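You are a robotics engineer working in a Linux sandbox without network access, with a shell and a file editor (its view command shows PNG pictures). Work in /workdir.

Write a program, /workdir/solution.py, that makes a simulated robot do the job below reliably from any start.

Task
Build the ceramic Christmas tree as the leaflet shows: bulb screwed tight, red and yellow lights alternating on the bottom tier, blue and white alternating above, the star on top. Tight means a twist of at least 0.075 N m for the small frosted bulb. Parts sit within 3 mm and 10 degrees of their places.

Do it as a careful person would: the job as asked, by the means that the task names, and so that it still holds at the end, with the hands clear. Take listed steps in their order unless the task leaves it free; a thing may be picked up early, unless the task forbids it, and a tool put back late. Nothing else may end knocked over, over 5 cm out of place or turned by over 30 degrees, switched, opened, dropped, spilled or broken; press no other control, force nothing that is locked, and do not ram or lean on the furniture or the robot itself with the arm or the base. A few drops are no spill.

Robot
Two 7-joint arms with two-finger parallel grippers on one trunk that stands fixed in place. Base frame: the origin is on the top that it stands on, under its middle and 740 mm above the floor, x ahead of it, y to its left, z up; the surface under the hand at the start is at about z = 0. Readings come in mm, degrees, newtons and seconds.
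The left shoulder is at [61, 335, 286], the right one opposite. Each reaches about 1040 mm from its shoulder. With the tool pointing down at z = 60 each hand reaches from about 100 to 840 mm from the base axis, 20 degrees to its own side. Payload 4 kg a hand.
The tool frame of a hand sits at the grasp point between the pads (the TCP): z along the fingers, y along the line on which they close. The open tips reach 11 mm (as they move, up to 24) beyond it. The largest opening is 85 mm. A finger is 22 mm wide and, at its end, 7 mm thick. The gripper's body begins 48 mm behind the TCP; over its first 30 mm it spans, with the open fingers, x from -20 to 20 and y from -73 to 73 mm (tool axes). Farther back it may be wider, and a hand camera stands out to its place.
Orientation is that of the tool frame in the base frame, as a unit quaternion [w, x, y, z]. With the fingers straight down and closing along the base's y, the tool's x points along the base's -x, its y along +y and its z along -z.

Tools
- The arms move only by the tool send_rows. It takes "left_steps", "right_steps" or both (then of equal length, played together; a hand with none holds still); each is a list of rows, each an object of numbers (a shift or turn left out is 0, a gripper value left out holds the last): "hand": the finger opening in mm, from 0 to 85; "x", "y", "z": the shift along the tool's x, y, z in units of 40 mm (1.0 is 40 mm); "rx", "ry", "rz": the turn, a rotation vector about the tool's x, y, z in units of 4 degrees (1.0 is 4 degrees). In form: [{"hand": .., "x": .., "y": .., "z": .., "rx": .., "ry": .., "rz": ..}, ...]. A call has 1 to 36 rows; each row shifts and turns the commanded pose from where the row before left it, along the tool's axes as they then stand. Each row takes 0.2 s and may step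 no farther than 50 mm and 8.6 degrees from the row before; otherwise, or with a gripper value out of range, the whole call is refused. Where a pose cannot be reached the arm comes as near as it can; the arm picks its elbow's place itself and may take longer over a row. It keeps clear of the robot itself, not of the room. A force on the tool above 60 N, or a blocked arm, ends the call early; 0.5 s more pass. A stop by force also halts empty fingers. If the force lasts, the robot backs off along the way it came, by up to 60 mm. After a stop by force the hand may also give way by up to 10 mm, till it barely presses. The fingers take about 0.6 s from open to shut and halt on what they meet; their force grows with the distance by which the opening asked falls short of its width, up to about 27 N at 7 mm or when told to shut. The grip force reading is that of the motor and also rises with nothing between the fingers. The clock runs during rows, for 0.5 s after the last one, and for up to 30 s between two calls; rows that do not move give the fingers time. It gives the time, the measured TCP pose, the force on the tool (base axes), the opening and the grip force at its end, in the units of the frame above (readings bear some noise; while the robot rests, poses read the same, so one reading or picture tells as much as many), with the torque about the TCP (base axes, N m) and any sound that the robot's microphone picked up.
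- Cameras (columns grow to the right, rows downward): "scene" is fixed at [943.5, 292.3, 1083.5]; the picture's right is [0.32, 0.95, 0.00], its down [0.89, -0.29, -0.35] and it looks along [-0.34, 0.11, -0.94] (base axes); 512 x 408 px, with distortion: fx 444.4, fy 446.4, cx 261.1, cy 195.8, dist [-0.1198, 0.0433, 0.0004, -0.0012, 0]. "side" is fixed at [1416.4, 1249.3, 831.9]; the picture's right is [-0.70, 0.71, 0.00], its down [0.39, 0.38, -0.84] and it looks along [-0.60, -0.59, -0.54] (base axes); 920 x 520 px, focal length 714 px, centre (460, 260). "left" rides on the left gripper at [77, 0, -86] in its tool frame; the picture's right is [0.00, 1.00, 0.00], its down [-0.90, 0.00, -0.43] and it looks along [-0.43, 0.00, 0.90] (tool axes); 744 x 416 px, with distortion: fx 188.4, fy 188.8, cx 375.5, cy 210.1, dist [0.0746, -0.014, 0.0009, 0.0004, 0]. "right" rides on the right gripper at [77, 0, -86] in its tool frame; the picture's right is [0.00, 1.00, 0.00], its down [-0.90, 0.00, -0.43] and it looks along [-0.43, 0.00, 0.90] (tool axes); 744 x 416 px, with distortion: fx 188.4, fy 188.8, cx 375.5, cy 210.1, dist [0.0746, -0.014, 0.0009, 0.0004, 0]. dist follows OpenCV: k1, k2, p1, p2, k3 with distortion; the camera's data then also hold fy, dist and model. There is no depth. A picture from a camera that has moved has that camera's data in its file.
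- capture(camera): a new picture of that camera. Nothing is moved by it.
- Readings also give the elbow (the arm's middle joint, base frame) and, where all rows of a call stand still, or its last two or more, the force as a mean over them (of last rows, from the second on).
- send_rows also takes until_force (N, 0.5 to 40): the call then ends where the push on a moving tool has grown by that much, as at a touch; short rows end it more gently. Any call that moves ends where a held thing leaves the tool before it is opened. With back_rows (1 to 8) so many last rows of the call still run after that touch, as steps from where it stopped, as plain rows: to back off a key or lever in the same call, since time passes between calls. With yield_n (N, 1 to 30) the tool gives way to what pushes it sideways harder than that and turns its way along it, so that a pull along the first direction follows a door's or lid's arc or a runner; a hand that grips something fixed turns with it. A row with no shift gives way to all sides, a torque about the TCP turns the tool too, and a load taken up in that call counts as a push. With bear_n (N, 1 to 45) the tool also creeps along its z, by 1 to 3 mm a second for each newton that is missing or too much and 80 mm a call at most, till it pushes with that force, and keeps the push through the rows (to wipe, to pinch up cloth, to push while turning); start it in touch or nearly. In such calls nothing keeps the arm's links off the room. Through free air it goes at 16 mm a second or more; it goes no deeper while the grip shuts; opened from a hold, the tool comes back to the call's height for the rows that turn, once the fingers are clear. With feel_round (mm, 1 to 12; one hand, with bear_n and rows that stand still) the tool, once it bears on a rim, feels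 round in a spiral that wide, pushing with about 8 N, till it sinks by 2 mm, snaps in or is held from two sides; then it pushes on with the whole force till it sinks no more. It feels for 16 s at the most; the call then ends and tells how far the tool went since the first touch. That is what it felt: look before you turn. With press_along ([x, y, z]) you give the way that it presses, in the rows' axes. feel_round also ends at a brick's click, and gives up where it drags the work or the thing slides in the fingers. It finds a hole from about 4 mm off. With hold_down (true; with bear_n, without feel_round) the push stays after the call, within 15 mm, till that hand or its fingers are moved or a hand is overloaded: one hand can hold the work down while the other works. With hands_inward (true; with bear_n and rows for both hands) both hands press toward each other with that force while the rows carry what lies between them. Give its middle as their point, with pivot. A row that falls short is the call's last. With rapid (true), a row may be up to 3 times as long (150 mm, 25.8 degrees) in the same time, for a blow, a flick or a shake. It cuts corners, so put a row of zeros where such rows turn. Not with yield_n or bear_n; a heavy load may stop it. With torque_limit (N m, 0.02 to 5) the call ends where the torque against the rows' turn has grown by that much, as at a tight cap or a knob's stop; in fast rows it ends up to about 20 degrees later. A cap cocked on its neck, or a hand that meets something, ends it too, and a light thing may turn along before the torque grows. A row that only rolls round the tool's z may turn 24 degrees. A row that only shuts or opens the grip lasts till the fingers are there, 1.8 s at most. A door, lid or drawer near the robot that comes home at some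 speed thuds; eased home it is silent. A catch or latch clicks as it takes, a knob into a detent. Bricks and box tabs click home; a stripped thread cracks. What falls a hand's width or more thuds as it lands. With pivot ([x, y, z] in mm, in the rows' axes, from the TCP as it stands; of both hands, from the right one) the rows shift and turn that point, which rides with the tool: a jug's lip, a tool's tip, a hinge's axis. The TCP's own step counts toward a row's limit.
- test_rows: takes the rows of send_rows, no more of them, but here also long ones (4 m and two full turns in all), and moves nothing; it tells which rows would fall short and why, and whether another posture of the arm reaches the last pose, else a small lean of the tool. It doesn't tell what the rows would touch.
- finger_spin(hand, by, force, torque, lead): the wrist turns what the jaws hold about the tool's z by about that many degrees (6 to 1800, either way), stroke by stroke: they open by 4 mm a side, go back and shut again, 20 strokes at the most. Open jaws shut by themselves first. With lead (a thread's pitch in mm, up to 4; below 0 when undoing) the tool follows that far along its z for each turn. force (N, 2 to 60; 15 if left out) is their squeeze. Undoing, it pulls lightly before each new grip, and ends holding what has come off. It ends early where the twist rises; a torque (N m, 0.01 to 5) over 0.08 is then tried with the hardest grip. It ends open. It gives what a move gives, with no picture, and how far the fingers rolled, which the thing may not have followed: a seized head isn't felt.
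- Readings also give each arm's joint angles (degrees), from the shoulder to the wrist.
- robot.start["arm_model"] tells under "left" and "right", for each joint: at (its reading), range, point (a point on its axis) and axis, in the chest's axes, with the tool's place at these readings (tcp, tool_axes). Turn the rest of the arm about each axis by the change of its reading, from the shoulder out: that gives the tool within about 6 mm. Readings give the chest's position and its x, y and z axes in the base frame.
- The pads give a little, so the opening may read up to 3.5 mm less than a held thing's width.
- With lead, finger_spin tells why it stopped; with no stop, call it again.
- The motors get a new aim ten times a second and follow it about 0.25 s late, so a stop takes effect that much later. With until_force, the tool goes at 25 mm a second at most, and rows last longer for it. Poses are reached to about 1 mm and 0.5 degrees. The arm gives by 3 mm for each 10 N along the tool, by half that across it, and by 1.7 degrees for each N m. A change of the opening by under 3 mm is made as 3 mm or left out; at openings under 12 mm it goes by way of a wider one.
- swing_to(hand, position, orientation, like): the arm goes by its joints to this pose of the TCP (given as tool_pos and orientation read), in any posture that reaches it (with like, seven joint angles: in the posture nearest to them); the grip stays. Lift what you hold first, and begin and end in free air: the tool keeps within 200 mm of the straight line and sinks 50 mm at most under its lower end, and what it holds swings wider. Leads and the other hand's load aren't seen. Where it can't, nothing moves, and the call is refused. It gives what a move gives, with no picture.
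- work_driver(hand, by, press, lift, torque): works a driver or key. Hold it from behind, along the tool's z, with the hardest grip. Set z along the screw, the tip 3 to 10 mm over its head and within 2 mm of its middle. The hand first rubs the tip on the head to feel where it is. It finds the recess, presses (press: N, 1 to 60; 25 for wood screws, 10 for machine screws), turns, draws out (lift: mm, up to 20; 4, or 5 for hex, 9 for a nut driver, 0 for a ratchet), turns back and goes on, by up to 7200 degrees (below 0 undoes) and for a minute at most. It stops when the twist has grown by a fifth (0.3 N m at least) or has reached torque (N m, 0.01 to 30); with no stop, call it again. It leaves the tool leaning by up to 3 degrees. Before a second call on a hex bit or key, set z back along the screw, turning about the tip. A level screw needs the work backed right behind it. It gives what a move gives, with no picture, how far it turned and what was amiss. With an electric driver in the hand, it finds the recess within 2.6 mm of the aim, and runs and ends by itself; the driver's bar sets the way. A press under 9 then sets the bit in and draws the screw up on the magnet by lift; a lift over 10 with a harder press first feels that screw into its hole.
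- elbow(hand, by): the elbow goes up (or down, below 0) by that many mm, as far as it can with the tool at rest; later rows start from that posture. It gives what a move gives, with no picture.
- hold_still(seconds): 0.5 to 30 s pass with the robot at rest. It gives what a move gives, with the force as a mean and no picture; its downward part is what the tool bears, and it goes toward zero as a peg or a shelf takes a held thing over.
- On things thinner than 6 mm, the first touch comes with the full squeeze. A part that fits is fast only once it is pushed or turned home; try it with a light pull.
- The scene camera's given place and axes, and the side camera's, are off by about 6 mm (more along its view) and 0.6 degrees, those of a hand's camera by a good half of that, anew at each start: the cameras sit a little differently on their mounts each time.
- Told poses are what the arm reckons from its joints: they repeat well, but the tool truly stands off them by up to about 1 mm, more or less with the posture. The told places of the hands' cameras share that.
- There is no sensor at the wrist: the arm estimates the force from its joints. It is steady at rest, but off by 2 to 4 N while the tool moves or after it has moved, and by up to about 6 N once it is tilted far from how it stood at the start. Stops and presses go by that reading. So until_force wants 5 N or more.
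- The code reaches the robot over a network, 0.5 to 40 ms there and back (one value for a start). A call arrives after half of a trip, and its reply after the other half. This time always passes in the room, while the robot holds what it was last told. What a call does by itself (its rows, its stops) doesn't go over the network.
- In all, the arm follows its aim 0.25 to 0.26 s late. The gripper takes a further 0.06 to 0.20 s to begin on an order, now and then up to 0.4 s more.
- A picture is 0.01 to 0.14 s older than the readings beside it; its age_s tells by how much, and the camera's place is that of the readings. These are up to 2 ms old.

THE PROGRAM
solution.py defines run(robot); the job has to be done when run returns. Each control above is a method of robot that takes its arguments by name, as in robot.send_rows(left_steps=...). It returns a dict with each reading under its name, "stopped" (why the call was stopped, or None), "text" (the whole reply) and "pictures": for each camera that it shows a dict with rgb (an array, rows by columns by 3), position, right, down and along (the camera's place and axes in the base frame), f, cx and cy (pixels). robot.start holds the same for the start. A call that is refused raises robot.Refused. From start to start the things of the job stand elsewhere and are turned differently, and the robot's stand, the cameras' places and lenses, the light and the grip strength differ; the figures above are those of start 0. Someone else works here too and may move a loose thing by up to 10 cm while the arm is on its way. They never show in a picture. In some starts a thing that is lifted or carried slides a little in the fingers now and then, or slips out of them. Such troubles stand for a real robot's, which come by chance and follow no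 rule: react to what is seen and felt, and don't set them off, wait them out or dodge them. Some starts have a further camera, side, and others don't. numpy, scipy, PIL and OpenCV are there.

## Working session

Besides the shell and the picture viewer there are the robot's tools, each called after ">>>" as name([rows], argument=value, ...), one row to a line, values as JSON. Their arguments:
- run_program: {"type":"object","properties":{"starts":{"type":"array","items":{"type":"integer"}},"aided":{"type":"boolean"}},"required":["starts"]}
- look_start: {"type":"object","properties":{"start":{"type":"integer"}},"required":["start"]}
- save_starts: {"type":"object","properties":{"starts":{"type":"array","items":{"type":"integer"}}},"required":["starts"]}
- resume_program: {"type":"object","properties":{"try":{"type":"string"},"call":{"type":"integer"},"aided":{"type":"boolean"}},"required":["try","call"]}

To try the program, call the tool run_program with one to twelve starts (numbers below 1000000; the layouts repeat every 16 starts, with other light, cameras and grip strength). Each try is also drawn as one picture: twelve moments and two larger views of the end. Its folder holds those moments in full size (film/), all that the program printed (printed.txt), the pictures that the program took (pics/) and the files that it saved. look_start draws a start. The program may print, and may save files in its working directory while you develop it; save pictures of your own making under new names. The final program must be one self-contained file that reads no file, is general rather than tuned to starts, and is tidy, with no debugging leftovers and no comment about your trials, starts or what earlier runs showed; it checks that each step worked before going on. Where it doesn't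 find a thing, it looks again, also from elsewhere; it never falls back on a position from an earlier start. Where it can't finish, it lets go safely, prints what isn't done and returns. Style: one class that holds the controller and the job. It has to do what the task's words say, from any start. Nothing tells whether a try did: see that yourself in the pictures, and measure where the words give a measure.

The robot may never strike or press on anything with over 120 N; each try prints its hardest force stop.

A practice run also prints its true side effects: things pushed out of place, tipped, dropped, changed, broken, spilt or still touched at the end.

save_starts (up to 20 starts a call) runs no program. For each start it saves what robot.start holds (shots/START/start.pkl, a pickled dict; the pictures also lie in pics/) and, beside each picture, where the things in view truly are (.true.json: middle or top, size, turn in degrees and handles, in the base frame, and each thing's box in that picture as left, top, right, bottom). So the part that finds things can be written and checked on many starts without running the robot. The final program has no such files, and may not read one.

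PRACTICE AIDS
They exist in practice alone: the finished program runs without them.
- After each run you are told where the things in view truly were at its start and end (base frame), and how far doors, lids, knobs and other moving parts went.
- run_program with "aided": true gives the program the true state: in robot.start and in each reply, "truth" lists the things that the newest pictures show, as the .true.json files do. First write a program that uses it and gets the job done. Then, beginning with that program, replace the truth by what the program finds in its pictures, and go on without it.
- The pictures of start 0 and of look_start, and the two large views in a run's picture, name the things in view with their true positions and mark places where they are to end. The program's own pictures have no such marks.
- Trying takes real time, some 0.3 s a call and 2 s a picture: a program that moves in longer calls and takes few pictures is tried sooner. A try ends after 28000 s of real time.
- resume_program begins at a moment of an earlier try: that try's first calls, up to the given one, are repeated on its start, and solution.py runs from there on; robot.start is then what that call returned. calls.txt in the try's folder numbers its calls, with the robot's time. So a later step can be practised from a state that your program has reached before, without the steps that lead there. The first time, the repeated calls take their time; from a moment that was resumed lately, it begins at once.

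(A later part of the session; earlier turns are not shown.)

>>> run_program(starts=[52,53,54,55,56,57,58,59,60,61], aided=true)

```text
start 52: the program ran to its end; ended at 855 s after 565 calls; force stops 0; side effects: none; picture: runs/023_start52/film.png
truly, at the start (base frame, mm): white tree base middle [550.0, 445.0, 23.0], turned 90.0 degrees; large tree tier middle [498.0, 63.0, 31.0], turned -95.0 degrees; red peg light middle [649.0, 529.0, 18.0], turned 45.0 degrees; yellow peg light middle [632.0, 460.0, 18.0], turned 43.0 degrees; red peg light middle [704.0, 600.0, 18.0], turned -60.0 degrees; yellow peg light middle [450.0, 425.0, 18.0], turned 107.0 degrees; red peg light middle [664.0, 809.0, 18.0], turned -135.0 degrees; yellow peg light middle [415.0, 591.0, 18.0], turned 10.0 degrees; medium tree tier middle [561.0, 250.0, 29.0], turned 18.0 degrees; blue peg light middle [706.0, 844.0, 18.0], turned 40.0 degrees; white peg light middle [560.0, 531.0, 18.0], turned 20.0 degrees; blue peg light middle [741.0, 414.0, 18.0], turned 34.0 degrees; white peg light middle [685.0, 548.0, 18.0], turned -159.0 degrees; blue peg light middle [458.0, 515.0, 18.0], turned 53.0 degrees; white peg light middle [724.0, 506.0, 18.0], turned 162.0 degrees; pointed tree top middle [429.0, 262.0, 31.0], turned -179.0 degrees
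truly, at the end (base frame, mm): white tree base middle [549.0, 445.0, 23.0], turned 83.0 degrees; large tree tier middle [549.0, 445.0, 63.0], turned -90.0 degrees; red peg light middle [550.0, 515.0, 60.0], turned 46.0 degrees; yellow peg light middle [550.0, 373.0, 60.0], turned 76.0 degrees; red peg light middle [611.0, 410.0, 60.0], turned -74.0 degrees; yellow peg light middle [611.0, 480.0, 60.0], turned 178.0 degrees; red peg light middle [488.0, 409.0, 60.0], turned -1.0 degrees; yellow peg light middle [488.0, 480.0, 60.0], turned -21.0 degrees; medium tree tier middle [551.0, 445.0, 107.0], turned 30.0 degrees; blue peg light middle [507.0, 419.0, 106.0], turned -126.0 degrees; white peg light middle [507.0, 470.0, 106.0], turned 83.0 degrees; blue peg light middle [551.0, 495.0, 106.0], turned 155.0 degrees; white peg light middle [595.0, 470.0, 106.0], turned -99.0 degrees; blue peg light middle [595.0, 420.0, 106.0], turned 69.0 degrees; white peg light middle [551.0, 394.0, 106.0], turned 42.0 degrees; pointed tree top middle [550.0, 445.0, 152.0], turned -180.0 degrees
Trouble: the peg was dropped on purpose.
Trouble: the large was dropped on purpose.
Trouble: the peg was dropped on purpose.
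Trouble: the medium was dropped on purpose.
The tree is built.

start 53: the program ran to its end; ended at 859 s after 545 calls; force stops 0; side effects: none; picture: runs/023_start53/film.png
truly, at the start (base frame, mm): white tree base middle [559.0, 481.0, 23.0], turned 72.0 degrees; large tree tier middle [520.0, 101.0, 31.0], turned -167.0 degrees; red peg light middle [457.0, 691.0, 18.0], turned -64.0 degrees; yellow peg light middle [409.0, 610.0, 18.0], turned -134.0 degrees; red peg light middle [457.0, 459.0, 18.0], turned -106.0 degrees; yellow peg light middle [690.0, 542.0, 18.0], turned -149.0 degrees; red peg light middle [681.0, 662.0, 18.0], turned -106.0 degrees; yellow peg light middle [489.0, 794.0, 18.0], turned -80.0 degrees; medium tree tier middle [635.0, 292.0, 29.0], turned 92.0 degrees; blue peg light middle [432.0, 723.0, 18.0], turned -58.0 degrees; white peg light middle [671.0, 426.0, 18.0], turned -158.0 degrees; blue peg light middle [697.0, 835.0, 18.0], turned 121.0 degrees; white peg light middle [453.0, 539.0, 18.0], turned 108.0 degrees; blue peg light middle [722.0, 634.0, 18.0], turned -106.0 degrees; white peg light middle [467.0, 756.0, 18.0], turned 17.0 degrees; pointed tree top middle [452.0, 342.0, 31.0], turned 100.0 degrees
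truly, at the end (base frame, mm): white tree base middle [560.0, 482.0, 23.0], turned 70.0 degrees; large tree tier middle [560.0, 482.0, 63.0], turned -167.0 degrees; red peg light middle [490.0, 467.0, 60.0], turned -129.0 degrees; yellow peg light middle [512.0, 534.0, 60.0], turned 161.0 degrees; red peg light middle [607.0, 430.0, 60.0], turned -122.0 degrees; yellow peg light middle [629.0, 497.0, 60.0], turned -76.0 degrees; red peg light middle [581.0, 550.0, 60.0], turned -34.0 degrees; yellow peg light middle [538.0, 415.0, 60.0], turned -147.0 degrees; medium tree tier middle [465.0, 700.0, 33.0], turned 1.0 degrees; blue peg light middle [412.0, 754.0, 6.0], turned -154.0 degrees; white peg light middle [671.0, 426.0, 18.0], turned -158.0 degrees; blue peg light middle [697.0, 835.0, 18.0], turned 121.0 degrees; white peg light middle [453.0, 539.0, 18.0], turned 108.0 degrees; blue peg light middle [722.0, 634.0, 18.0], turned -106.0 degrees; white peg light middle [488.0, 788.0, 6.0], turned 167.0 degrees; pointed tree top middle [452.0, 342.0, 31.0], turned 100.0 degrees
Trouble: the large was dropped on purpose.
Trouble: the medium isn't where it was.
Trouble: the medium was dropped on purpose.
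Trouble: a part is not to be seen.
Trouble: a part is not to be seen.
Trouble: a part is not to be seen.
Trouble: a part is not to be seen.
Trouble: a part is not to be seen.
Trouble: a part is not to be seen.
Not done: setting on the medium tier, setting the white lights, setting the blue lights, setting on the top, setting on the star, checking the tree.

start 54: the program ran to its end; ended at 834 s after 547 calls; force stops 0; side effects: none; picture: runs/023_start54/film.png
truly, at the start (base frame, mm): white tree base middle [548.0, 454.0, 23.0], turned 84.0 degrees; large tree tier middle [605.0, 82.0, 31.0], turned -168.0 degrees; red peg light middle [424.0, 367.0, 18.0], turned 71.0 degrees; yellow peg light middle [408.0, 550.0, 18.0], turned -34.0 degrees; red peg light middle [409.0, 499.0, 18.0], turned 142.0 degrees; yellow peg light middle [637.0, 396.0, 18.0], turned 64.0 degrees; red peg light middle [473.0, 667.0, 18.0], turned 38.0 degrees; yellow peg light middle [703.0, 759.0, 18.0], turned -134.0 degrees; medium tree tier middle [618.0, 291.0, 29.0], turned 72.0 degrees; blue peg light middle [488.0, 556.0, 18.0], turned -159.0 degrees; white peg light middle [446.0, 589.0, 18.0], turned -84.0 degrees; blue peg light middle [475.0, 769.0, 18.0], turned 52.0 degrees; white peg light middle [651.0, 470.0, 18.0], turned -70.0 degrees; blue peg light middle [711.0, 850.0, 18.0], turned -65.0 degrees; white peg light middle [655.0, 856.0, 18.0], turned 17.0 degrees; pointed tree top middle [469.0, 249.0, 31.0], turned 106.0 degrees
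truly, at the end (base frame, mm): white tree base middle [547.0, 453.0, 23.0], turned 78.0 degrees; large tree tier middle [548.0, 453.0, 63.0], turned -166.0 degrees; red peg light middle [597.0, 402.0, 60.0], turned -170.0 degrees; yellow peg light middle [499.0, 504.0, 60.0], turned -48.0 degrees; red peg light middle [479.0, 436.0, 60.0], turned 140.0 degrees; yellow peg light middle [617.0, 471.0, 60.0], turned 153.0 degrees; red peg light middle [567.0, 522.0, 60.0], turned -23.0 degrees; yellow peg light middle [528.0, 385.0, 60.0], turned 105.0 degrees; medium tree tier middle [548.0, 452.0, 107.0], turned 73.0 degrees; blue peg light middle [583.0, 415.0, 106.0], turned -161.0 degrees; white peg light middle [513.0, 489.0, 106.0], turned 169.0 degrees; blue peg light middle [562.0, 500.0, 106.0], turned 16.0 degrees; white peg light middle [598.0, 463.0, 106.0], turned 50.0 degrees; blue peg light middle [498.0, 440.0, 106.0], turned 114.0 degrees; white peg light middle [534.0, 403.0, 106.0], turned -137.0 degrees; pointed tree top middle [548.0, 452.0, 152.0], turned 103.0 degrees
Trouble: the medium isn't where it was.
Trouble: the peg was dropped on purpose.
The tree is built.

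start 55: the program ran to its end; ended at 996 s after 644 calls; force stops 0; side effects: none; picture: runs/023_start55/film.png
truly, at the start (base frame, mm): white tree base middle [487.0, 419.0, 23.0], turned 98.0 degrees; large tree tier middle [607.0, 91.0, 31.0], turned 18.0 degrees; red peg light middle [714.0, 561.0, 6.0], turned 92.0 degrees; yellow peg light middle [539.0, 779.0, 18.0], turned -8.0 degrees; red peg light middle [733.0, 494.0, 18.0], turned 48.0 degrees; yellow peg light middle [639.0, 480.0, 18.0], turned -128.0 degrees; red peg light middle [524.0, 583.0, 18.0], turned -49.0 degrees; yellow peg light middle [568.0, 729.0, 18.0], turned -11.0 degrees; medium tree tier middle [629.0, 286.0, 29.0], turned 86.0 degrees; blue peg light middle [615.0, 816.0, 18.0], turned 21.0 degrees; white peg light middle [441.0, 632.0, 18.0], turned -92.0 degrees; blue peg light middle [498.0, 788.0, 18.0], turned 91.0 degrees; white peg light middle [465.0, 634.0, 18.0], turned -1.0 degrees; blue peg light middle [715.0, 783.0, 18.0], turned 65.0 degrees; white peg light middle [640.0, 534.0, 18.0], turned -90.0 degrees; pointed tree top middle [486.0, 287.0, 31.0], turned -102.0 degrees
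truly, at the end (base frame, mm): white tree base middle [487.0, 420.0, 23.0], turned 88.0 degrees; large tree tier middle [487.0, 420.0, 63.0], turned 45.0 degrees; red peg light middle [437.0, 370.0, 60.0], turned -136.0 degrees; yellow peg light middle [419.0, 439.0, 60.0], turned 66.0 degrees; red peg light middle [470.0, 489.0, 60.0], turned 169.0 degrees; yellow peg light middle [505.0, 352.0, 60.0], turned -113.0 degrees; red peg light middle [556.0, 402.0, 60.0], turned -51.0 degrees; yellow peg light middle [538.0, 470.0, 60.0], turned 34.0 degrees; medium tree tier middle [488.0, 420.0, 107.0], turned 107.0 degrees; blue peg light middle [453.0, 383.0, 106.0], turned -3.0 degrees; white peg light middle [502.0, 371.0, 106.0], turned 104.0 degrees; blue peg light middle [537.0, 408.0, 106.0], turned 137.0 degrees; white peg light middle [438.0, 431.0, 106.0], turned -14.0 degrees; blue peg light middle [473.0, 468.0, 106.0], turned 142.0 degrees; white peg light middle [522.0, 457.0, 106.0], turned -102.0 degrees; pointed tree top middle [488.0, 421.0, 152.0], turned -73.0 degrees
Trouble: the large was dropped on purpose.
Trouble: the peg was dropped on purpose.
Trouble: the star was dropped on purpose.
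Trouble: the star didn't come between the fingers.
The tree is built.

start 56: the program ran to its end; ended at 682 s after 431 calls; force stops 0; side effects: none; picture: runs/023_start56/film.png
truly, at the start (base frame, mm): white tree base middle [568.0, 443.0, 23.0], turned 78.0 degrees; large tree tier middle [542.0, 72.0, 31.0], turned 88.0 degrees; red peg light middle [463.0, 512.0, 18.0], turned -75.0 degrees; yellow peg light middle [450.0, 621.0, 18.0], turned 116.0 degrees; red peg light middle [570.0, 585.0, 18.0], turned 128.0 degrees; yellow peg light middle [694.0, 517.0, 18.0], turned -22.0 degrees; red peg light middle [722.0, 714.0, 18.0], turned 68.0 degrees; yellow peg light middle [743.0, 549.0, 18.0], turned -92.0 degrees; medium tree tier middle [636.0, 255.0, 29.0], turned -37.0 degrees; blue peg light middle [463.0, 704.0, 18.0], turned -38.0 degrees; white peg light middle [543.0, 775.0, 18.0], turned 19.0 degrees; blue peg light middle [606.0, 840.0, 18.0], turned 100.0 degrees; white peg light middle [608.0, 545.0, 18.0], turned -4.0 degrees; blue peg light middle [728.0, 652.0, 18.0], turned 121.0 degrees; white peg light middle [635.0, 810.0, 18.0], turned 151.0 degrees; pointed tree top middle [489.0, 291.0, 31.0], turned 89.0 degrees
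truly, at the end (base frame, mm): white tree base middle [568.0, 443.0, 23.0], turned 70.0 degrees; large tree tier middle [568.0, 443.0, 63.0], turned 90.0 degrees; red peg light middle [630.0, 408.0, 60.0], turned -74.0 degrees; yellow peg light middle [507.0, 478.0, 60.0], turned 56.0 degrees; red peg light middle [568.0, 514.0, 60.0], turned -112.0 degrees; yellow peg light middle [568.0, 373.0, 60.0], turned -7.0 degrees; red peg light middle [507.0, 407.0, 60.0], turned -81.0 degrees; yellow peg light middle [630.0, 479.0, 60.0], turned -46.0 degrees; medium tree tier middle [567.0, 442.0, 107.0], turned -29.0 degrees; blue peg light middle [612.0, 417.0, 106.0], turned -158.0 degrees; white peg light middle [523.0, 467.0, 106.0], turned 79.0 degrees; blue peg light middle [567.0, 493.0, 106.0], turned 99.0 degrees; white peg light middle [569.0, 391.0, 106.0], turned -4.0 degrees; blue peg light middle [637.0, 501.0, 6.0], turned -23.0 degrees; white peg light middle [611.0, 468.0, 106.0], turned 107.0 degrees; pointed tree top middle [489.0, 291.0, 31.0], turned 89.0 degrees
Trouble: the peg was dropped on purpose.
Trouble: the peg offers no grip.
Trouble: the peg offers no grip.
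Trouble: the peg offers no grip.
Trouble: the peg offers no grip.
Trouble: the peg offers no grip.
Trouble: the peg offers no grip.
Trouble: the peg offers no grip.
Trouble: the peg offers no grip.
Not done: setting the blue lights, setting on the top, setting on the star, checking the tree.

start 57: the program ran to its end; ended at 711 s after 457 calls; force stops 0; side effects: none; picture: runs/023_start57/film.png
truly, at the start (base frame, mm): white tree base middle [667.0, 485.0, 23.0], turned -7.0 degrees; large tree tier middle [542.0, 93.0, 31.0], turned -101.0 degrees; red peg light middle [525.0, 488.0, 18.0], turned 71.0 degrees; yellow peg light middle [582.0, 862.0, 18.0], turned 23.0 degrees; red peg light middle [445.0, 578.0, 18.0], turned 105.0 degrees; yellow peg light middle [576.0, 460.0, 18.0], turned 21.0 degrees; red peg light middle [631.0, 858.0, 18.0], turned 147.0 degrees; yellow peg light middle [742.0, 639.0, 18.0], turned 87.0 degrees; medium tree tier middle [626.0, 307.0, 29.0], turned -10.0 degrees; blue peg light middle [405.0, 396.0, 18.0], turned 9.0 degrees; white peg light middle [432.0, 513.0, 18.0], turned 135.0 degrees; blue peg light middle [555.0, 781.0, 18.0], turned -22.0 degrees; white peg light middle [433.0, 708.0, 18.0], turned -7.0 degrees; blue peg light middle [706.0, 753.0, 18.0], turned -27.0 degrees; white peg light middle [710.0, 575.0, 18.0], turned 177.0 degrees; pointed tree top middle [479.0, 356.0, 31.0], turned 169.0 degrees
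truly, at the end (base frame, mm): white tree base middle [667.0, 484.0, 23.0], turned -19.0 degrees; large tree tier middle [665.0, 485.0, 63.0], turned -105.0 degrees; red peg light middle [525.0, 488.0, 18.0], turned 71.0 degrees; yellow peg light middle [615.0, 535.0, 60.0], turned 114.0 degrees; red peg light middle [445.0, 578.0, 18.0], turned 105.0 degrees; yellow peg light middle [669.0, 559.0, 6.0], turned -105.0 degrees; red peg light middle [631.0, 858.0, 18.0], turned 147.0 degrees; yellow peg light middle [734.0, 503.0, 60.0], turned 72.0 degrees; medium tree tier middle [626.0, 307.0, 29.0], turned -10.0 degrees; blue peg light middle [405.0, 396.0, 18.0], turned 9.0 degrees; white peg light middle [432.0, 513.0, 18.0], turned 135.0 degrees; blue peg light middle [555.0, 781.0, 18.0], turned -22.0 degrees; white peg light middle [433.0, 708.0, 18.0], turned -7.0 degrees; blue peg light middle [706.0, 753.0, 18.0], turned -27.0 degrees; white peg light middle [661.0, 771.0, 29.0], turned -119.0 degrees; pointed tree top middle [479.0, 356.0, 31.0], turned 169.0 degrees
Trouble: the bulb was dropped on purpose.
Trouble: the peg was dropped on purpose.
Trouble: the peg isn't where it was.
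Trouble: the peg offers no grip.
Trouble: the peg isn't where it was.
Trouble: a part is not to be seen.
Trouble: the peg offers no grip.
Trouble: the peg isn't where it was.
Trouble: the peg offers no grip.
Not done: setting the yellow lights, setting the red lights, setting on the medium tier, setting the white lights, setting the blue lights, setting on the top, setting on the star, checking the tree.

start 58: the program ran to its end; ended at 909 s after 598 calls; force stops 0; side effects: none; picture: runs/023_start58/film.png
truly, at the start (base frame, mm): white tree base middle [561.0, 436.0, 23.0], turned 83.0 degrees; large tree tier middle [596.0, 78.0, 31.0], turned -173.0 degrees; red peg light middle [510.0, 794.0, 18.0], turned 17.0 degrees; yellow peg light middle [584.0, 522.0, 18.0], turned 32.0 degrees; red peg light middle [705.0, 663.0, 18.0], turned -125.0 degrees; yellow peg light middle [614.0, 843.0, 18.0], turned -56.0 degrees; red peg light middle [692.0, 471.0, 18.0], turned 0.0 degrees; yellow peg light middle [573.0, 765.0, 18.0], turned 118.0 degrees; medium tree tier middle [609.0, 249.0, 29.0], turned -8.0 degrees; blue peg light middle [728.0, 694.0, 18.0], turned 118.0 degrees; white peg light middle [439.0, 706.0, 18.0], turned 13.0 degrees; blue peg light middle [629.0, 805.0, 18.0], turned -176.0 degrees; white peg light middle [427.0, 612.0, 18.0], turned -144.0 degrees; blue peg light middle [472.0, 586.0, 18.0], turned 76.0 degrees; white peg light middle [466.0, 759.0, 18.0], turned 71.0 degrees; pointed tree top middle [450.0, 242.0, 31.0], turned -130.0 degrees
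truly, at the end (base frame, mm): white tree base middle [561.0, 436.0, 23.0], turned 66.0 degrees; large tree tier middle [561.0, 436.0, 63.0], turned 180.0 degrees; red peg light middle [490.0, 436.0, 60.0], turned -42.0 degrees; yellow peg light middle [526.0, 376.0, 61.0], turned 28.0 degrees; red peg light middle [597.0, 497.0, 60.0], turned -94.0 degrees; yellow peg light middle [525.0, 498.0, 60.0], turned 48.0 degrees; red peg light middle [596.0, 374.0, 60.0], turned 60.0 degrees; yellow peg light middle [632.0, 435.0, 60.0], turned 133.0 degrees; medium tree tier middle [492.0, 355.0, 63.0], turned -28.0 degrees; blue peg light middle [728.0, 694.0, 18.0], turned 118.0 degrees; white peg light middle [439.0, 706.0, 18.0], turned 13.0 degrees; blue peg light middle [629.0, 805.0, 18.0], turned -176.0 degrees; white peg light middle [427.0, 612.0, 18.0], turned -144.0 degrees; blue peg light middle [472.0, 586.0, 18.0], turned 76.0 degrees; white peg light middle [466.0, 759.0, 18.0], turned 71.0 degrees; pointed tree top middle [450.0, 242.0, 31.0], turned -130.0 degrees
Trouble: the large was dropped on purpose.
Trouble: the medium was dropped on purpose.
Trouble: a part is not to be seen.
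Trouble: a part is not to be seen.
Trouble: a part is not to be seen.
Trouble: a part is not to be seen.
Trouble: a part is not to be seen.
Trouble: a part is not to be seen.
Trouble: a part is not to be seen.
Not done: setting on the medium tier, setting the white lights, setting the blue lights, setting on the top, setting on the star, checking the tree.

start 59: the program ran to its end; ended at 760 s after 478 calls; force stops 0; side effects: none; picture: runs/023_start59/film.png
truly, at the start (base frame, mm): white tree base middle [494.0, 479.0, 23.0], turned -170.0 degrees; large tree tier middle [585.0, 79.0, 31.0], turned -103.0 degrees; red peg light middle [694.0, 451.0, 18.0], turned -37.0 degrees; yellow peg light middle [627.0, 520.0, 18.0], turned 88.0 degrees; red peg light middle [649.0, 444.0, 18.0], turned -14.0 degrees; yellow peg light middle [401.0, 512.0, 18.0], turned -143.0 degrees; red peg light middle [580.0, 849.0, 18.0], turned 134.0 degrees; yellow peg light middle [640.0, 542.0, 6.0], turned 176.0 degrees; medium tree tier middle [631.0, 298.0, 29.0], turned 78.0 degrees; blue peg light middle [584.0, 701.0, 18.0], turned 125.0 degrees; white peg light middle [563.0, 790.0, 18.0], turned 171.0 degrees; blue peg light middle [695.0, 817.0, 18.0], turned -85.0 degrees; white peg light middle [655.0, 408.0, 18.0], turned -5.0 degrees; blue peg light middle [458.0, 588.0, 18.0], turned -141.0 degrees; white peg light middle [532.0, 573.0, 18.0], turned 104.0 degrees; pointed tree top middle [480.0, 245.0, 31.0], turned 1.0 degrees
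truly, at the end (base frame, mm): white tree base middle [494.0, 478.0, 23.0], turned -174.0 degrees; large tree tier middle [494.0, 478.0, 63.0], turned -120.0 degrees; red peg light middle [694.0, 451.0, 18.0], turned -37.0 degrees; yellow peg light middle [529.0, 416.0, 60.0], turned 87.0 degrees; red peg light middle [649.0, 444.0, 18.0], turned -14.0 degrees; yellow peg light middle [530.0, 540.0, 60.0], turned -84.0 degrees; red peg light middle [580.0, 849.0, 18.0], turned 134.0 degrees; yellow peg light middle [380.0, 546.0, 6.0], turned 133.0 degrees; medium tree tier middle [631.0, 298.0, 29.0], turned 78.0 degrees; blue peg light middle [584.0, 701.0, 18.0], turned 125.0 degrees; white peg light middle [639.0, 592.0, 29.0], turned 168.0 degrees; blue peg light middle [695.0, 817.0, 18.0], turned -85.0 degrees; white peg light middle [655.0, 408.0, 18.0], turned -5.0 degrees; blue peg light middle [458.0, 588.0, 18.0], turned -141.0 degrees; white peg light middle [641.0, 627.0, 29.0], turned 97.0 degrees; pointed tree top middle [480.0, 245.0, 31.0], turned 1.0 degrees
Trouble: the bulb was dropped on purpose.
Trouble: the peg was dropped on purpose.
Trouble: the peg was dropped on purpose.
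Trouble: the peg offers no grip.
Trouble: the peg isn't where it was.
Trouble: the peg isn't where it was.
Trouble: the peg isn't where it was.
Trouble: the peg isn't where it was.
Trouble: the peg isn't where it was.
Trouble: the peg didn't come between the fingers.
Trouble: the peg isn't where it was.
Not done: setting the yellow lights, setting the red lights, setting on the medium tier, setting the white lights, setting the blue lights, setting on the top, setting on the star, checking the tree.

start 60: the program ran to its end; ended at 228 s after 158 calls; force stops 0; side effects: none; picture: runs/023_start60/film.png
truly, at the start (base frame, mm): white tree base middle [519.0, 465.0, 23.0], turned -92.0 degrees; large tree tier middle [596.0, 77.0, 31.0], turned 175.0 degrees; red peg light middle [711.0, 835.0, 18.0], turned -1.0 degrees; yellow peg light middle [676.0, 401.0, 18.0], turned -76.0 degrees; red peg light middle [456.0, 714.0, 18.0], turned 18.0 degrees; yellow peg light middle [726.0, 514.0, 18.0], turned 92.0 degrees; red peg light middle [703.0, 550.0, 18.0], turned 2.0 degrees; yellow peg light middle [670.0, 549.0, 18.0], turned -59.0 degrees; medium tree tier middle [575.0, 283.0, 29.0], turned 178.0 degrees; blue peg light middle [461.0, 635.0, 18.0], turned -40.0 degrees; white peg light middle [681.0, 470.0, 18.0], turned -79.0 degrees; blue peg light middle [442.0, 678.0, 18.0], turned -19.0 degrees; white peg light middle [546.0, 581.0, 18.0], turned 61.0 degrees; blue peg light middle [723.0, 760.0, 18.0], turned -63.0 degrees; white peg light middle [552.0, 819.0, 18.0], turned 175.0 degrees; pointed tree top middle [455.0, 236.0, 31.0], turned -93.0 degrees
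truly, at the end (base frame, mm): white tree base middle [519.0, 465.0, 23.0], turned -92.0 degrees; large tree tier middle [596.0, 77.0, 31.0], turned 175.0 degrees; red peg light middle [711.0, 835.0, 18.0], turned -1.0 degrees; yellow peg light middle [676.0, 401.0, 18.0], turned -76.0 degrees; red peg light middle [456.0, 714.0, 18.0], turned 18.0 degrees; yellow peg light middle [726.0, 514.0, 18.0], turned 92.0 degrees; red peg light middle [703.0, 550.0, 18.0], turned 2.0 degrees; yellow peg light middle [670.0, 549.0, 18.0], turned -59.0 degrees; medium tree tier middle [575.0, 283.0, 29.0], turned 178.0 degrees; blue peg light middle [661.0, 590.0, 29.0], turned -40.0 degrees; white peg light middle [681.0, 470.0, 18.0], turned -79.0 degrees; blue peg light middle [661.0, 625.0, 29.0], turned -19.0 degrees; white peg light middle [546.0, 581.0, 18.0], turned 61.0 degrees; blue peg light middle [723.0, 760.0, 18.0], turned -63.0 degrees; white peg light middle [552.0, 819.0, 18.0], turned 175.0 degrees; pointed tree top middle [455.0, 236.0, 31.0], turned -93.0 degrees
Trouble: the bulb was dropped on purpose.
Trouble: the bulb offers no grip.
Trouble: the bulb offers no grip.
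Trouble: the bulb offers no grip.
Trouble: the bulb offers no grip.
Trouble: the bulb offers no grip.
Trouble: the bulb offers no grip.
Trouble: the bulb offers no grip.
Trouble: the bulb offers no grip.
Not done: screwing the bulb tight, setting on the large tier, setting the yellow lights, setting the red lights, setting on the medium tier, setting the white lights, setting the blue lights, setting on the top, setting on the star, checking the tree.

start 61: the program ran to its end; ended at 867 s after 570 calls; force stops 0; side effects: none; picture: runs/023_start61/film.png
truly, at the start (base frame, mm): white tree base middle [522.0, 434.0, 23.0], turned -93.0 degrees; large tree tier middle [621.0, 85.0, 31.0], turned 86.0 degrees; red peg light middle [576.0, 831.0, 18.0], turned -79.0 degrees; yellow peg light middle [442.0, 577.0, 18.0], turned -121.0 degrees; red peg light middle [557.0, 537.0, 18.0], turned -4.0 degrees; yellow peg light middle [420.0, 643.0, 18.0], turned 110.0 degrees; red peg light middle [721.0, 465.0, 18.0], turned -8.0 degrees; yellow peg light middle [536.0, 584.0, 18.0], turned 79.0 degrees; medium tree tier middle [624.0, 267.0, 29.0], turned -26.0 degrees; blue peg light middle [708.0, 838.0, 18.0], turned 21.0 degrees; white peg light middle [705.0, 665.0, 18.0], turned 74.0 degrees; blue peg light middle [563.0, 755.0, 18.0], turned -78.0 degrees; white peg light middle [410.0, 545.0, 18.0], turned 126.0 degrees; blue peg light middle [652.0, 521.0, 18.0], turned -39.0 degrees; white peg light middle [687.0, 618.0, 6.0], turned 100.0 degrees; pointed tree top middle [472.0, 281.0, 31.0], turned -44.0 degrees
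truly, at the end (base frame, mm): white tree base middle [521.0, 434.0, 23.0], turned -101.0 degrees; large tree tier middle [521.0, 434.0, 63.0], turned 90.0 degrees; red peg light middle [459.0, 468.0, 60.0], turned -137.0 degrees; yellow peg light middle [520.0, 505.0, 60.0], turned 179.0 degrees; red peg light middle [582.0, 470.0, 60.0], turned -35.0 degrees; yellow peg light middle [459.0, 398.0, 60.0], turned 170.0 degrees; red peg light middle [522.0, 363.0, 60.0], turned -127.0 degrees; yellow peg light middle [583.0, 399.0, 60.0], turned 133.0 degrees; medium tree tier middle [520.0, 433.0, 107.0], turned -29.0 degrees; blue peg light middle [476.0, 457.0, 106.0], turned 143.0 degrees; white peg light middle [565.0, 408.0, 106.0], turned 15.0 degrees; blue peg light middle [521.0, 382.0, 106.0], turned 178.0 degrees; white peg light middle [477.0, 406.0, 106.0], turned 127.0 degrees; blue peg light middle [564.0, 459.0, 106.0], turned -124.0 degrees; white peg light middle [520.0, 483.0, 106.0], turned 36.0 degrees; pointed tree top middle [521.0, 434.0, 152.0], turned -59.0 degrees
Trouble: the bulb was dropped on purpose.
Trouble: the peg was dropped on purpose.
Trouble: the peg was dropped on purpose.
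The tree is built.
```

```bash
cd /workdir; for s in 53 58; do echo == $s; grep -A5 "DROP medium" runs/023_start$s/log.txt | cut -c1-220; done; echo == 55; grep -A22 "DROP star" runs/023_start55/log.txt | cut -c1-220; for s in 56 57 59; do echo == $s; grep -A32 "DROP .*peg" runs/023_start$s/log.txt | grep -v "confirm\|refit large\|poke" | cut -c1-200|head -40; done; echo == 60;  grep -A22 "DROP bulb" runs/023_start60/log.txt | grep -v "confirm\|refit \|poke" | cut -c1-220
```

```text
== 53
[485|285] DROP medium [514.9 562.2 148.5]
[486|286] TROUBLE the medium was dropped on purpose [ 514.8  562.   216.9 -240.    -0.3    0.3] j [-31.  32.  -7.  81.   4.  68.  84.]
[492|292] STOCK 3 missing [('medium', None)] cpu 4 []
[549|334] STOCK 11 missing [('medium', None)] cpu 9 []
[549|334] TROUBLE a part is not to be seen [ 532.7  747.7  164.7 -240.2   -0.3   -7.9] j [-58.  57. -38.  50.  23.  81.  92.]
[611|376] STOCK 11 missing [('medium', None)] cpu 8 []
== 58
[497|297] DROP medium [541.5 331.1 103.8]
[497|298] TROUBLE the medium was dropped on purpose [ 541.9  331.3  171.4 -169.2    0.1    0. ] j [-11.  32. -17.  91.  10.  59. -19.]
[503|305] STOCK 3 missing [('medium', None)] cpu 6 []
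[558|347] STOCK 11 missing [('medium', None)] cpu 7 []
[558|347] TROUBLE a part is not to be seen [ 564.3  676.   164.3 -270.2   -0.1   -8. ] j [-42.  53. -11.  52.   2.  81. 125.]
[614|388] STOCK 11 missing [('medium', None)] cpu 7 []
== 55
[875|556] DROP star [492.6 541.3 147.5]
[876|557] TROUBLE the star was dropped on purpose [ 492.7  542.   201.8 -258.4   -0.1    0.2] j [-30.  29.  -6.  88.   4.  63. 101.]
[880|563] STOCK 3 missing [] cpu 3 ['star [520.5 590.9   5.8] 0.98']
[880|563] PICK star [520.5 590.9   5.8] lying pose [ 541.  557.   27. -179.    1.   25.] cost 25.2 open 60
[890|566]   v92 refit star seen 0.96/2.1 d [-1.6 -0.4 -0. ] [-0.   0.   1.4] 
[897|570] TROUBLE the star didn't come between the fingers [ 540.1  557.6   27.2 -177.9    1.2   24.9] j [-14.  66.  18.  55.  -8.  84.  26.]
[908|581] STOCK 3 missing [] cpu 4 ['star [495.6 586.2   8. ] 0.95']
[908|581] PICK star [495.6 586.2   8. ] lying pose [ 529.  564.   24. -151.   -2.    1.] cost 21.7 open 60
[916|584]   v96 refit star seen 0.98/2.3 d [ 0.2  0.2 -0. ] [ 0. -0. -1.] 
[928|593]   v97 held star seen 0.97/2.0 d [-1.5  0.2 -0.3] [-0.   0.2 -0.9]  w 47.2
[928|593]   insert None [674. 507.  25. 161.  -4.  -9.] j [-15.  54.   6.  74. -11.  43.  43.]
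[932|595]     poke at [0.6 0.7 0.1] False
[934|598]   v98 refit star seen 0.96/2.3 d [0.1 1.  0. ] [-0.  -0.   0.6] 
[934|598] PICK star [670.1 547.5   6.4] lying pose [671. 494.  24. -89.   0. -50.] cost 1.0 open 60
[946|604]   v99 refit star seen 0.96/2.3 d [-0.1  0.2 -0. ] [0.  0.  0.6] 
[964|616]   v100 held star seen 0.97/2.0 d [-1.2  0.1 -0.4] [-0.  -0.1  0.2]  w 45.5
[964|616]   v100 refit large seen nan/0.0 d [-0.  0.  0.] [ 0.  0. -0.] err [ 0.4  1.4 -0.5] truetilt 0
[964|616]   v100 refit medium seen 1.00/2.4 d [-0.1  0.7 -0.3] [0.  0.  0.2] err [ 0.4  1.2 -0.3] truetilt 0
[964|616]   v100 refit top seen 0.91/2.3 d [ 0.1 -0.4  0.5] [ 0.   0.  -0.1] err [0.  1.2 1. ] truetilt 0
[965|617]   insert top [ 492.  439.  225. -103.   -0.   40.] j [-43.  42. -20.  71. -17.  94. -50.]
[969|619]     poke at [ 0.1  0.8 -1.7] False
[972|622]   v101 confirm star seen 0.97/2.1 d [0.2 1.5 0. ] 
[978|627]   v102 confirm yellowpeg seen 1.00/2.2 d [-0.4  0.4  0. ] err [-0.   1.3  0. ] truetilt 0
== 56
[555|334] DROP bluepeg [665.3 574.5 119.7]
[556|335] TROUBLE the peg was dropped on purpose [ 663.4  571.8  161.5 -125.3    0.3  -24.2] j [ -8.  41.  13.  80.  10.  41. -45.]
[562|342] STOCK 3 missing [] cpu 2 ['bluepeg [631.1 483.9   6.2] 1.00']
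[562|342] PICK bluepeg [463.3 703.4   0. ]  pose [463. 700.  41. -90.   0. -24.] cost 2.6 open 24.4
[569|345]   v61 refit bluepeg seen 1.00/2.4 d [0.  1.3 0. ] [0. 0. 0.] err [0.3 0.6 0. ] truetilt 0
[581|353]   v62 held bluepeg seen 0.78/1.1 d [0.8 0.3 1.3] [ 0. -1. -0.] err [ 2.1 -1.3 -1.3] truetilt 0 w 12.3
[581|353]   v62 refit medium seen 0.95/2.6 d [-2.  -1.1  0.1] [ 0.   0.  -0.4] err [ 1.  -0.6  0.6] truetilt 0
[584|355]   insert medium [608. 420. 130. 151.   0. -25.] j [-48.  41. -45.  98.  19.  33.  29.]
[591|360] PICK bluepeg [606.  839.4   0. ]  pose [606. 836.  41.  90.   0.  24.] cost 3.6 open 24.4
[600|366]   v64 refit bluepeg seen 1.00/2.7 d [-0.   0.6  0. ] [0. 0. 0.] err [-0.  0.  0.] truetilt 0
[612|375]   v65 held bluepeg seen 0.88/1.8 d [0.1 0.3 0.9] [-0.2 -1.  -0. ] err [ 0.6 -0.1 -0.7] truetilt 0 w 12.3
[612|375]   v65 refit medium seen 0.93/2.3 d [-0.3  0.5  0.4] [0.  0.  0.1] err [ 0.7 -0.1  1. ] truetilt 0
[614|376]   insert medium [567. 489. 130.  91.  -0.  23.] j [-12.  38. -13.  88.  37.  60.  71.]
[621|381] TROUBLE the peg offers no grip [ 566.8  487.5  171.8 -268.9   -0.1   23.3] j [-12.  37. -13.  87.  36.  62.  72.]
[629|389] STOCK 3 missing [] cpu 2 ['bluepeg [631.  482.9   6.2] 1.00']
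[629|389] TROUBLE the peg offers no grip [ 567.6  487.4  164.  -239.    -0.2   -7.9] j [-35.  38. -22.  83.   7.  59.  73.]
[637|396] STOCK 3 missing [] cpu 2 ['bluepeg [630.9 482.6   6.2] 1.00']
[637|396] TROUBLE the peg offers no grip [ 568.8  485.1  163.8 -238.8   -0.2   -7.9] j [-34.  38. -22.  83.   6.  59.  73.]
[645|403] STOCK 3 missing [] cpu 2 ['bluepeg [630.8 482.8   6.2] 1.00']
[645|403] TROUBLE the peg offers no grip [ 567.9  486.2  163.9 -238.8   -0.    -8. ] j [-35.  39. -23.  83.   7.  59.  72.]
[654|410] STOCK 3 missing [] cpu 2 ['bluepeg [630.6 482.8   6.2] 1.00']
[654|410] TROUBLE the peg offers no grip [ 567.3  485.6  164.  -238.8   -0.2   -8.1] j [-35.  38. -23.  83.   7.  59.  72.]
[662|417] STOCK 3 missing [] cpu 1 ['bluepeg [630.9 483.1   6.2] 1.00']
[662|417] TROUBLE the peg offers no grip [ 567.3  485.5  164.8 -238.9   -0.1   -7.8] j [-35.  38. -22.  83.   7.  59.  72.]
[670|424] STOCK 3 missing [] cpu 2 ['bluepeg [630.6 482.7   6.2] 1.00']
[670|424] TROUBLE the peg offers no grip [ 567.7  486.   164.  -238.8   -0.1   -7.9] j [-35.  38. -22.  83.   7.  59.  72.]
[678|431] STOCK 3 missing [] cpu 1 ['bluepeg [631.  483.    6.2] 1.00']
== 57
[411|236] DROP yellowpeg [652.7 521.3 104.9]
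[412|237] TROUBLE the peg was dropped on purpose [652.6 521.5 145.8 -75.2   0.1   0.2] j [-20.  51.  -5.  58.   4.  72. -89.]
[419|244] STOCK 3 missing [] cpu 2 ['yellowpeg [489.9 705.2  28.2] 0.95']
[419|244] PICK yellowpeg [489.9 705.2  28.2] lying pose [493. 723.  47. -11.   0.  -0.] cost 13.2 open 48
[428|248]   v46 refit yellowpeg seen 0.18/0.2 d [0. 0. 0.] [0. 0. 0.] err [-121.5  187.9  -31.8] truetilt 0
[428|248] TROUBLE the peg isn't where it was [492.9 722.8 105.5 -11.7   0.    0.2] j [ -37.   48.   11.   72.   -9.   61. -120.]
[436|256] STOCK 3 missing [('peg', 'yellow')] cpu 2 []
[488|296] STOCK 11 missing [] cpu 3 ['yellowpeg [684.7 548.8  -5. ] 0.94']
[488|296] TROUBLE the peg offers no grip [ 560.9  687.5  163.5 -269.9    0.    -8.1] j [-40.  53.  -2.  50.  -4.  82. 129.]
[501|304] STOCK 3 missing [] cpu 3 ['yellowpeg [496.9 742.6  39.7] 0.75']
[501|304] PICK yellowpeg [496.9 742.6  39.7] lying pose [487. 724.  56. 173.  -6.  -0.] cost 13.2 open 48
[508|307]   v64 refit yellowpeg seen 0.61/1.1 d [0. 0. 0.] [0. 0. 0.] err [-120.4  189.9  -22.3] truetilt 0
[508|307] TROUBLE the peg isn't where it was [ 487.5  724.   110.9 -187.1   -6.     0. ] j [-28.  45.  22.  79. -15.  54.  59.]
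[516|316] STOCK 3 missing [('peg', 'yellow')] cpu 2 []
[568|355] STOCK 11 missing [('peg', 'yellow')] cpu 4 []
[568|355] TROUBLE a part is not to be seen [ 548.6  722.6  164.5 -239.8   -0.1   -7.8] j [-50.  53. -19.  52.   8.  77.  96.]
[627|398] STOCK 11 missing [] cpu 3 ['yellowpeg [685.4 551.   -1.3] 0.83']
[627|398] TROUBLE the peg offers no grip [ 562.   701.9  165.  -270.    -0.1   -7.9] j [-46.  56. -18.  46.   8.  84. 124.]
[640|406] STOCK 3 missing [] cpu 2 ['yellowpeg [465.3 769.   -1.7] 0.97']
[640|406] PICK yellowpeg [465.3 769.   -1.7]  pose [474. 756.  33. -57.   0. -15.] cost 6.1 open 24.4
[652|412]   v93 refit yellowpeg seen 0.09/0.1 d [0. 0. 0.] [0. 0. 0.] err [-141.7  221.7  -51.2] truetilt 0
[652|412] TROUBLE the peg isn't where it was [474.2 755.5  88.1 -57.2  -0.2 -15. ] j [-29.  50.  17.  74.   2.  55. -84.]
[660|420] STOCK 3 missing [('peg', 'yellow')] cpu 3 []
[705|457] STOCK 11 missing [] cpu 3 ['yellowpeg [686.1 549.8  -2.2] 0.77']
[705|457] TROUBLE the peg offers no grip [ 558.4  716.6  164.8 -239.9   -0.2   -8. ] j [-44.  52.  -6.  52.  -3.  78. 101.]
[711|458] END cpu 96
== 59
[458|262] DROP yellowpeg [632.7 623.7  79.7]
[459|263] TROUBLE the peg was dropped on purpose [ 636.4  604.7  112.2 -258.8    0.2   39.9] j [ 2. 58. 21. 65. 25. 63. 76.]
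[471|274] STOCK 3 missing [] cpu 3 ['yellowpeg [474.8 584.2   6.2] 1.00']
[471|274] PICK yellowpeg [474.8 584.2   6.2] lying pose [ 484.  603.   26. -115.    0.   -0.] cost 1.6 open 24.4
[480|277]   v49 refit yellowpeg seen 1.00/2.6 d [ 0.3 -0.1  0. ] [-0.  -0.   0.1] err [-0.2 -1.6  0.2] truetilt 90
[494|288]   v50 held yellowpeg seen 0.97/2.2 d [-0.1 -0.   0.3] [0.  0.5 0. ] err [ 0.1 -1.6 -0.9] truetilt 90 w 12.3
[494|288]   insert None [670. 509.  26. -60.  -0.   1.] j [-10.  60.  14.  60. -14.  62. -96.]
[499|293]   v51 refit yellowpeg seen 1.00/2.7 d [0.5 0.4 0. ] [-0.   0.   0.7] err [-0.2 -1.3  0.2] truetilt 90
[499|293] PICK yellowpeg [681.  492.2   6.2] lying pose [664. 520.  25. 121.   0. -50.] cost 5.6 open 24.4
[519|305]   v52 refit yellowpeg seen 1.00/2.6 d [0.  0.4 0. ] [-0.   0.   0.1] err [-0.2 -0.9  0.2] truetilt 90
[537|318]   v53 held yellowpeg seen 0.93/2.1 d [-0.3 -0.3 -0. ] [ 0.1 -0.2 -0. ] err [-0.1  0.2 -0.6] truetilt 0 w 12.3
[537|318]   v53 refit tray seen 1.00/3.2 d [0.1 0.3 0. ] [0. 0. 0.] 
[538|319]   insert tray [650. 680.  43. 101.  -0.  40.] j [-7. 65. 17. 57. 29. 60. 78.]
[546|324] PICK yellowpeg [646.4 698.   10. ]  pose [646. 696.  50.  86.   0.  14.] cost 2.2 open 24.4
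[549|327]   v55 refit yellowpeg seen 1.00/2.5 d [-0.7  0.2 -0. ] [ 0.  0. -0.] err [-0.3  0.1 -1. ] truetilt 0
[560|334] DROP yellowpeg [453.3 532.7  88.7]
[561|335] TROUBLE the peg was dropped on purpose [ 455.1  532.1  129.3 -204.     0.    13.9] j [-13.  36.  12.  93.   4.  61.  45.]
[570|344] STOCK 3 missing [] cpu 2 ['yellowpeg [531.4 764.4   0. ] 1.00']
[570|344] PICK whitepeg [562.5 789.2   0. ]  pose [562. 789.  40. 105.   0.  -0.] cost 1.4 open 24.4
[578|348]   v59 refit whitepeg seen 1.00/3.4 d [ 1.1 -0.1  0. ] [0. 0. 0.] err [ 0.5 -0.9  0. ] truetilt 0
[590|356]   v60 held whitepeg seen 0.90/1.9 d [ 0.2  0.  -0.1] [-0.1  0.1  0. ] err [-0.5 -0.5 -0. ] truetilt 0 w 12.3
[590|356]   v60 refit tray seen 1.00/3.2 d [0.1 0.6 0. ] [ 0.  0. -0.] 
[592|358]   insert tray [639. 590.  50. 101.  -0.  -0.] j [-25.  56.  -2.  59.   2.  65. 102.]
[598|363] TROUBLE the peg offers no grip [ 639.3  591.2   97.1 -259.    -0.1   -0.1] j [-26.  55.  -3.  57.   2.  68. 102.]
[611|372] STOCK 3 missing [] cpu 2 ['yellowpeg [383.6 551.9   0. ] 0.75']
[611|372] PICK yellowpeg [383.6 551.9   0. ]  pose [ 387.  553.   41. -165.    0.   24.] cost 9.7 open 19.4
[618|375]   v65 refit yellowpeg seen 0.81/1.7 d [0. 0. 0.] [0. 0. 0.] err [ 3.6  5.9 12. ] truetilt 84
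[618|375] TROUBLE the peg isn't where it was [ 388.1  553.4   96.3 -164.8    0.1   24. ] j [-16.  44.  23.  90.  -8.  71.  25.]
[630|387] STOCK 3 missing [] cpu 2 ['yellowpeg [381.  543.7   0. ] 0.91']
[630|387] PICK yellowpeg [381.  543.7   0. ]  pose [ 385.  545.   41. -165.    0.   24.] cost 12.8 open 19.4
[642|393]   v69 refit yellowpeg seen 0.83/1.6 d [0. 0. 0.] [0. 0. 0.] err [ 1.  -2.3 12. ] truetilt 84
[642|393] TROUBLE the peg isn't where it was [ 384.5  544.7   95.6 -165.     0.3   24.2] j [-16.  44.  21.  92.  -7.  70.  24.]
[654|405] STOCK 3 missing [] cpu 2 ['yellowpeg [381.7 543.8   0. ] 0.90']
[654|405] PICK yellowpeg [381.7 543.8   0. ]  pose [392. 544.  39. 180.   0.  14.] cost 5.9 open 24.4
[668|411]   v73 refit yellowpeg seen 0.94/1.7 d [0. 0. 0.] [0. 0. 0.] err [ 1.7 -2.2 12. ] truetilt 84
[668|411] TROUBLE the peg isn't where it was [ 392.1  543.7   92.9 -179.6    0.1   14.3] j [-16.  37.  18. 102.  -4.  55.  34.]
[676|420] STOCK 3 missing [] cpu 3 ['yellowpeg [380.9 543.5   0. ] 0.99']
[676|420] PICK yellowpeg [380.9 543.5   0. ]  pose [ 384.  544.   41. -165.    0.   24.] cost 14.2 open 19.4
[685|424]   v77 refit yellowpeg seen 0.89/1.7 d [0. 0. 0.] [0. 0. 0.] err [ 0.9 -2.5 12. ] truetilt 84
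[685|424] TROUBLE the peg isn't where it was [ 384.3  544.3   95.8 -165.    -0.    24.1] j [-17.  43.  20.  92.  -6.  70.  23.]
== 60
[104|62] DROP bulb [469.3 553.3  43.1]
[105|63] TROUBLE the bulb was dropped on purpose [477.1 526.4  79.  -73.5   0.2  -9.5] j [ -21.   37.   -3.  103.   17.   41. -101.]
[112|71] STOCK 3 missing [] cpu 2 ['bulb [408.9 620.8  11. ] 0.99']
[112|71] PICK bluepeg [460.6 635.4   0. ]  pose [461. 635.  41. -75.   0.  -0.] cost 0.8 open 24.4
[129|82]   v20 held bluepeg seen 0.98/1.7 d [-0.2 -0.1  0.6] [ 0.1 -1.7 -0. ] err [-0.2  1.  -0.4] truetilt 0 w 12.0
[132|84]   insert tray [661. 590.  51. -75.  -0.  -2.] j [-26.  60.  -9.  52.  11.  69. -88.]
[138|89] PICK bluepeg [441.6 678.3   0. ]  pose [442. 678.  41. -75.   0.  -0.] cost 0.8 open 24.4
[153|100]   v23 held bluepeg seen 0.97/1.8 d [-0.  -0.1  0.5] [ 0.  -1.2  0. ] err [ 0.   0.8 -0.2] truetilt 0 w 12.3
[155|102]   insert tray [661. 626.  52. -75.   0.  -1.] j [-29.  62. -10.  47.  10.  71. -84.]
[162|107] TROUBLE the bulb offers no grip [660.6 625.4  99.3 -74.7   0.5  -1.2] j [-29.  60.  -9.  46.   9.  73. -84.]
[170|116] STOCK 3 missing [] cpu 2 ['bulb [408.4 621.   11. ] 1.00']
[170|116] TROUBLE the bulb offers no grip [466.5 507.  164.3 -74.8  -0.1  -8.1] j [-23.  27.  -7. 100.  14.  53. -97.]
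[179|123] STOCK 3 missing [] cpu 3 ['bulb [408.4 620.8  11. ] 1.00']
[179|123] TROUBLE the bulb offers no grip [466.7 506.1 165.3 -74.9   0.2  -7.8] j [-24.  27.  -9. 100.  15.  53. -98.]
[188|130] STOCK 3 missing [] cpu 3 ['bulb [408.4 620.8  11. ] 1.00']
```

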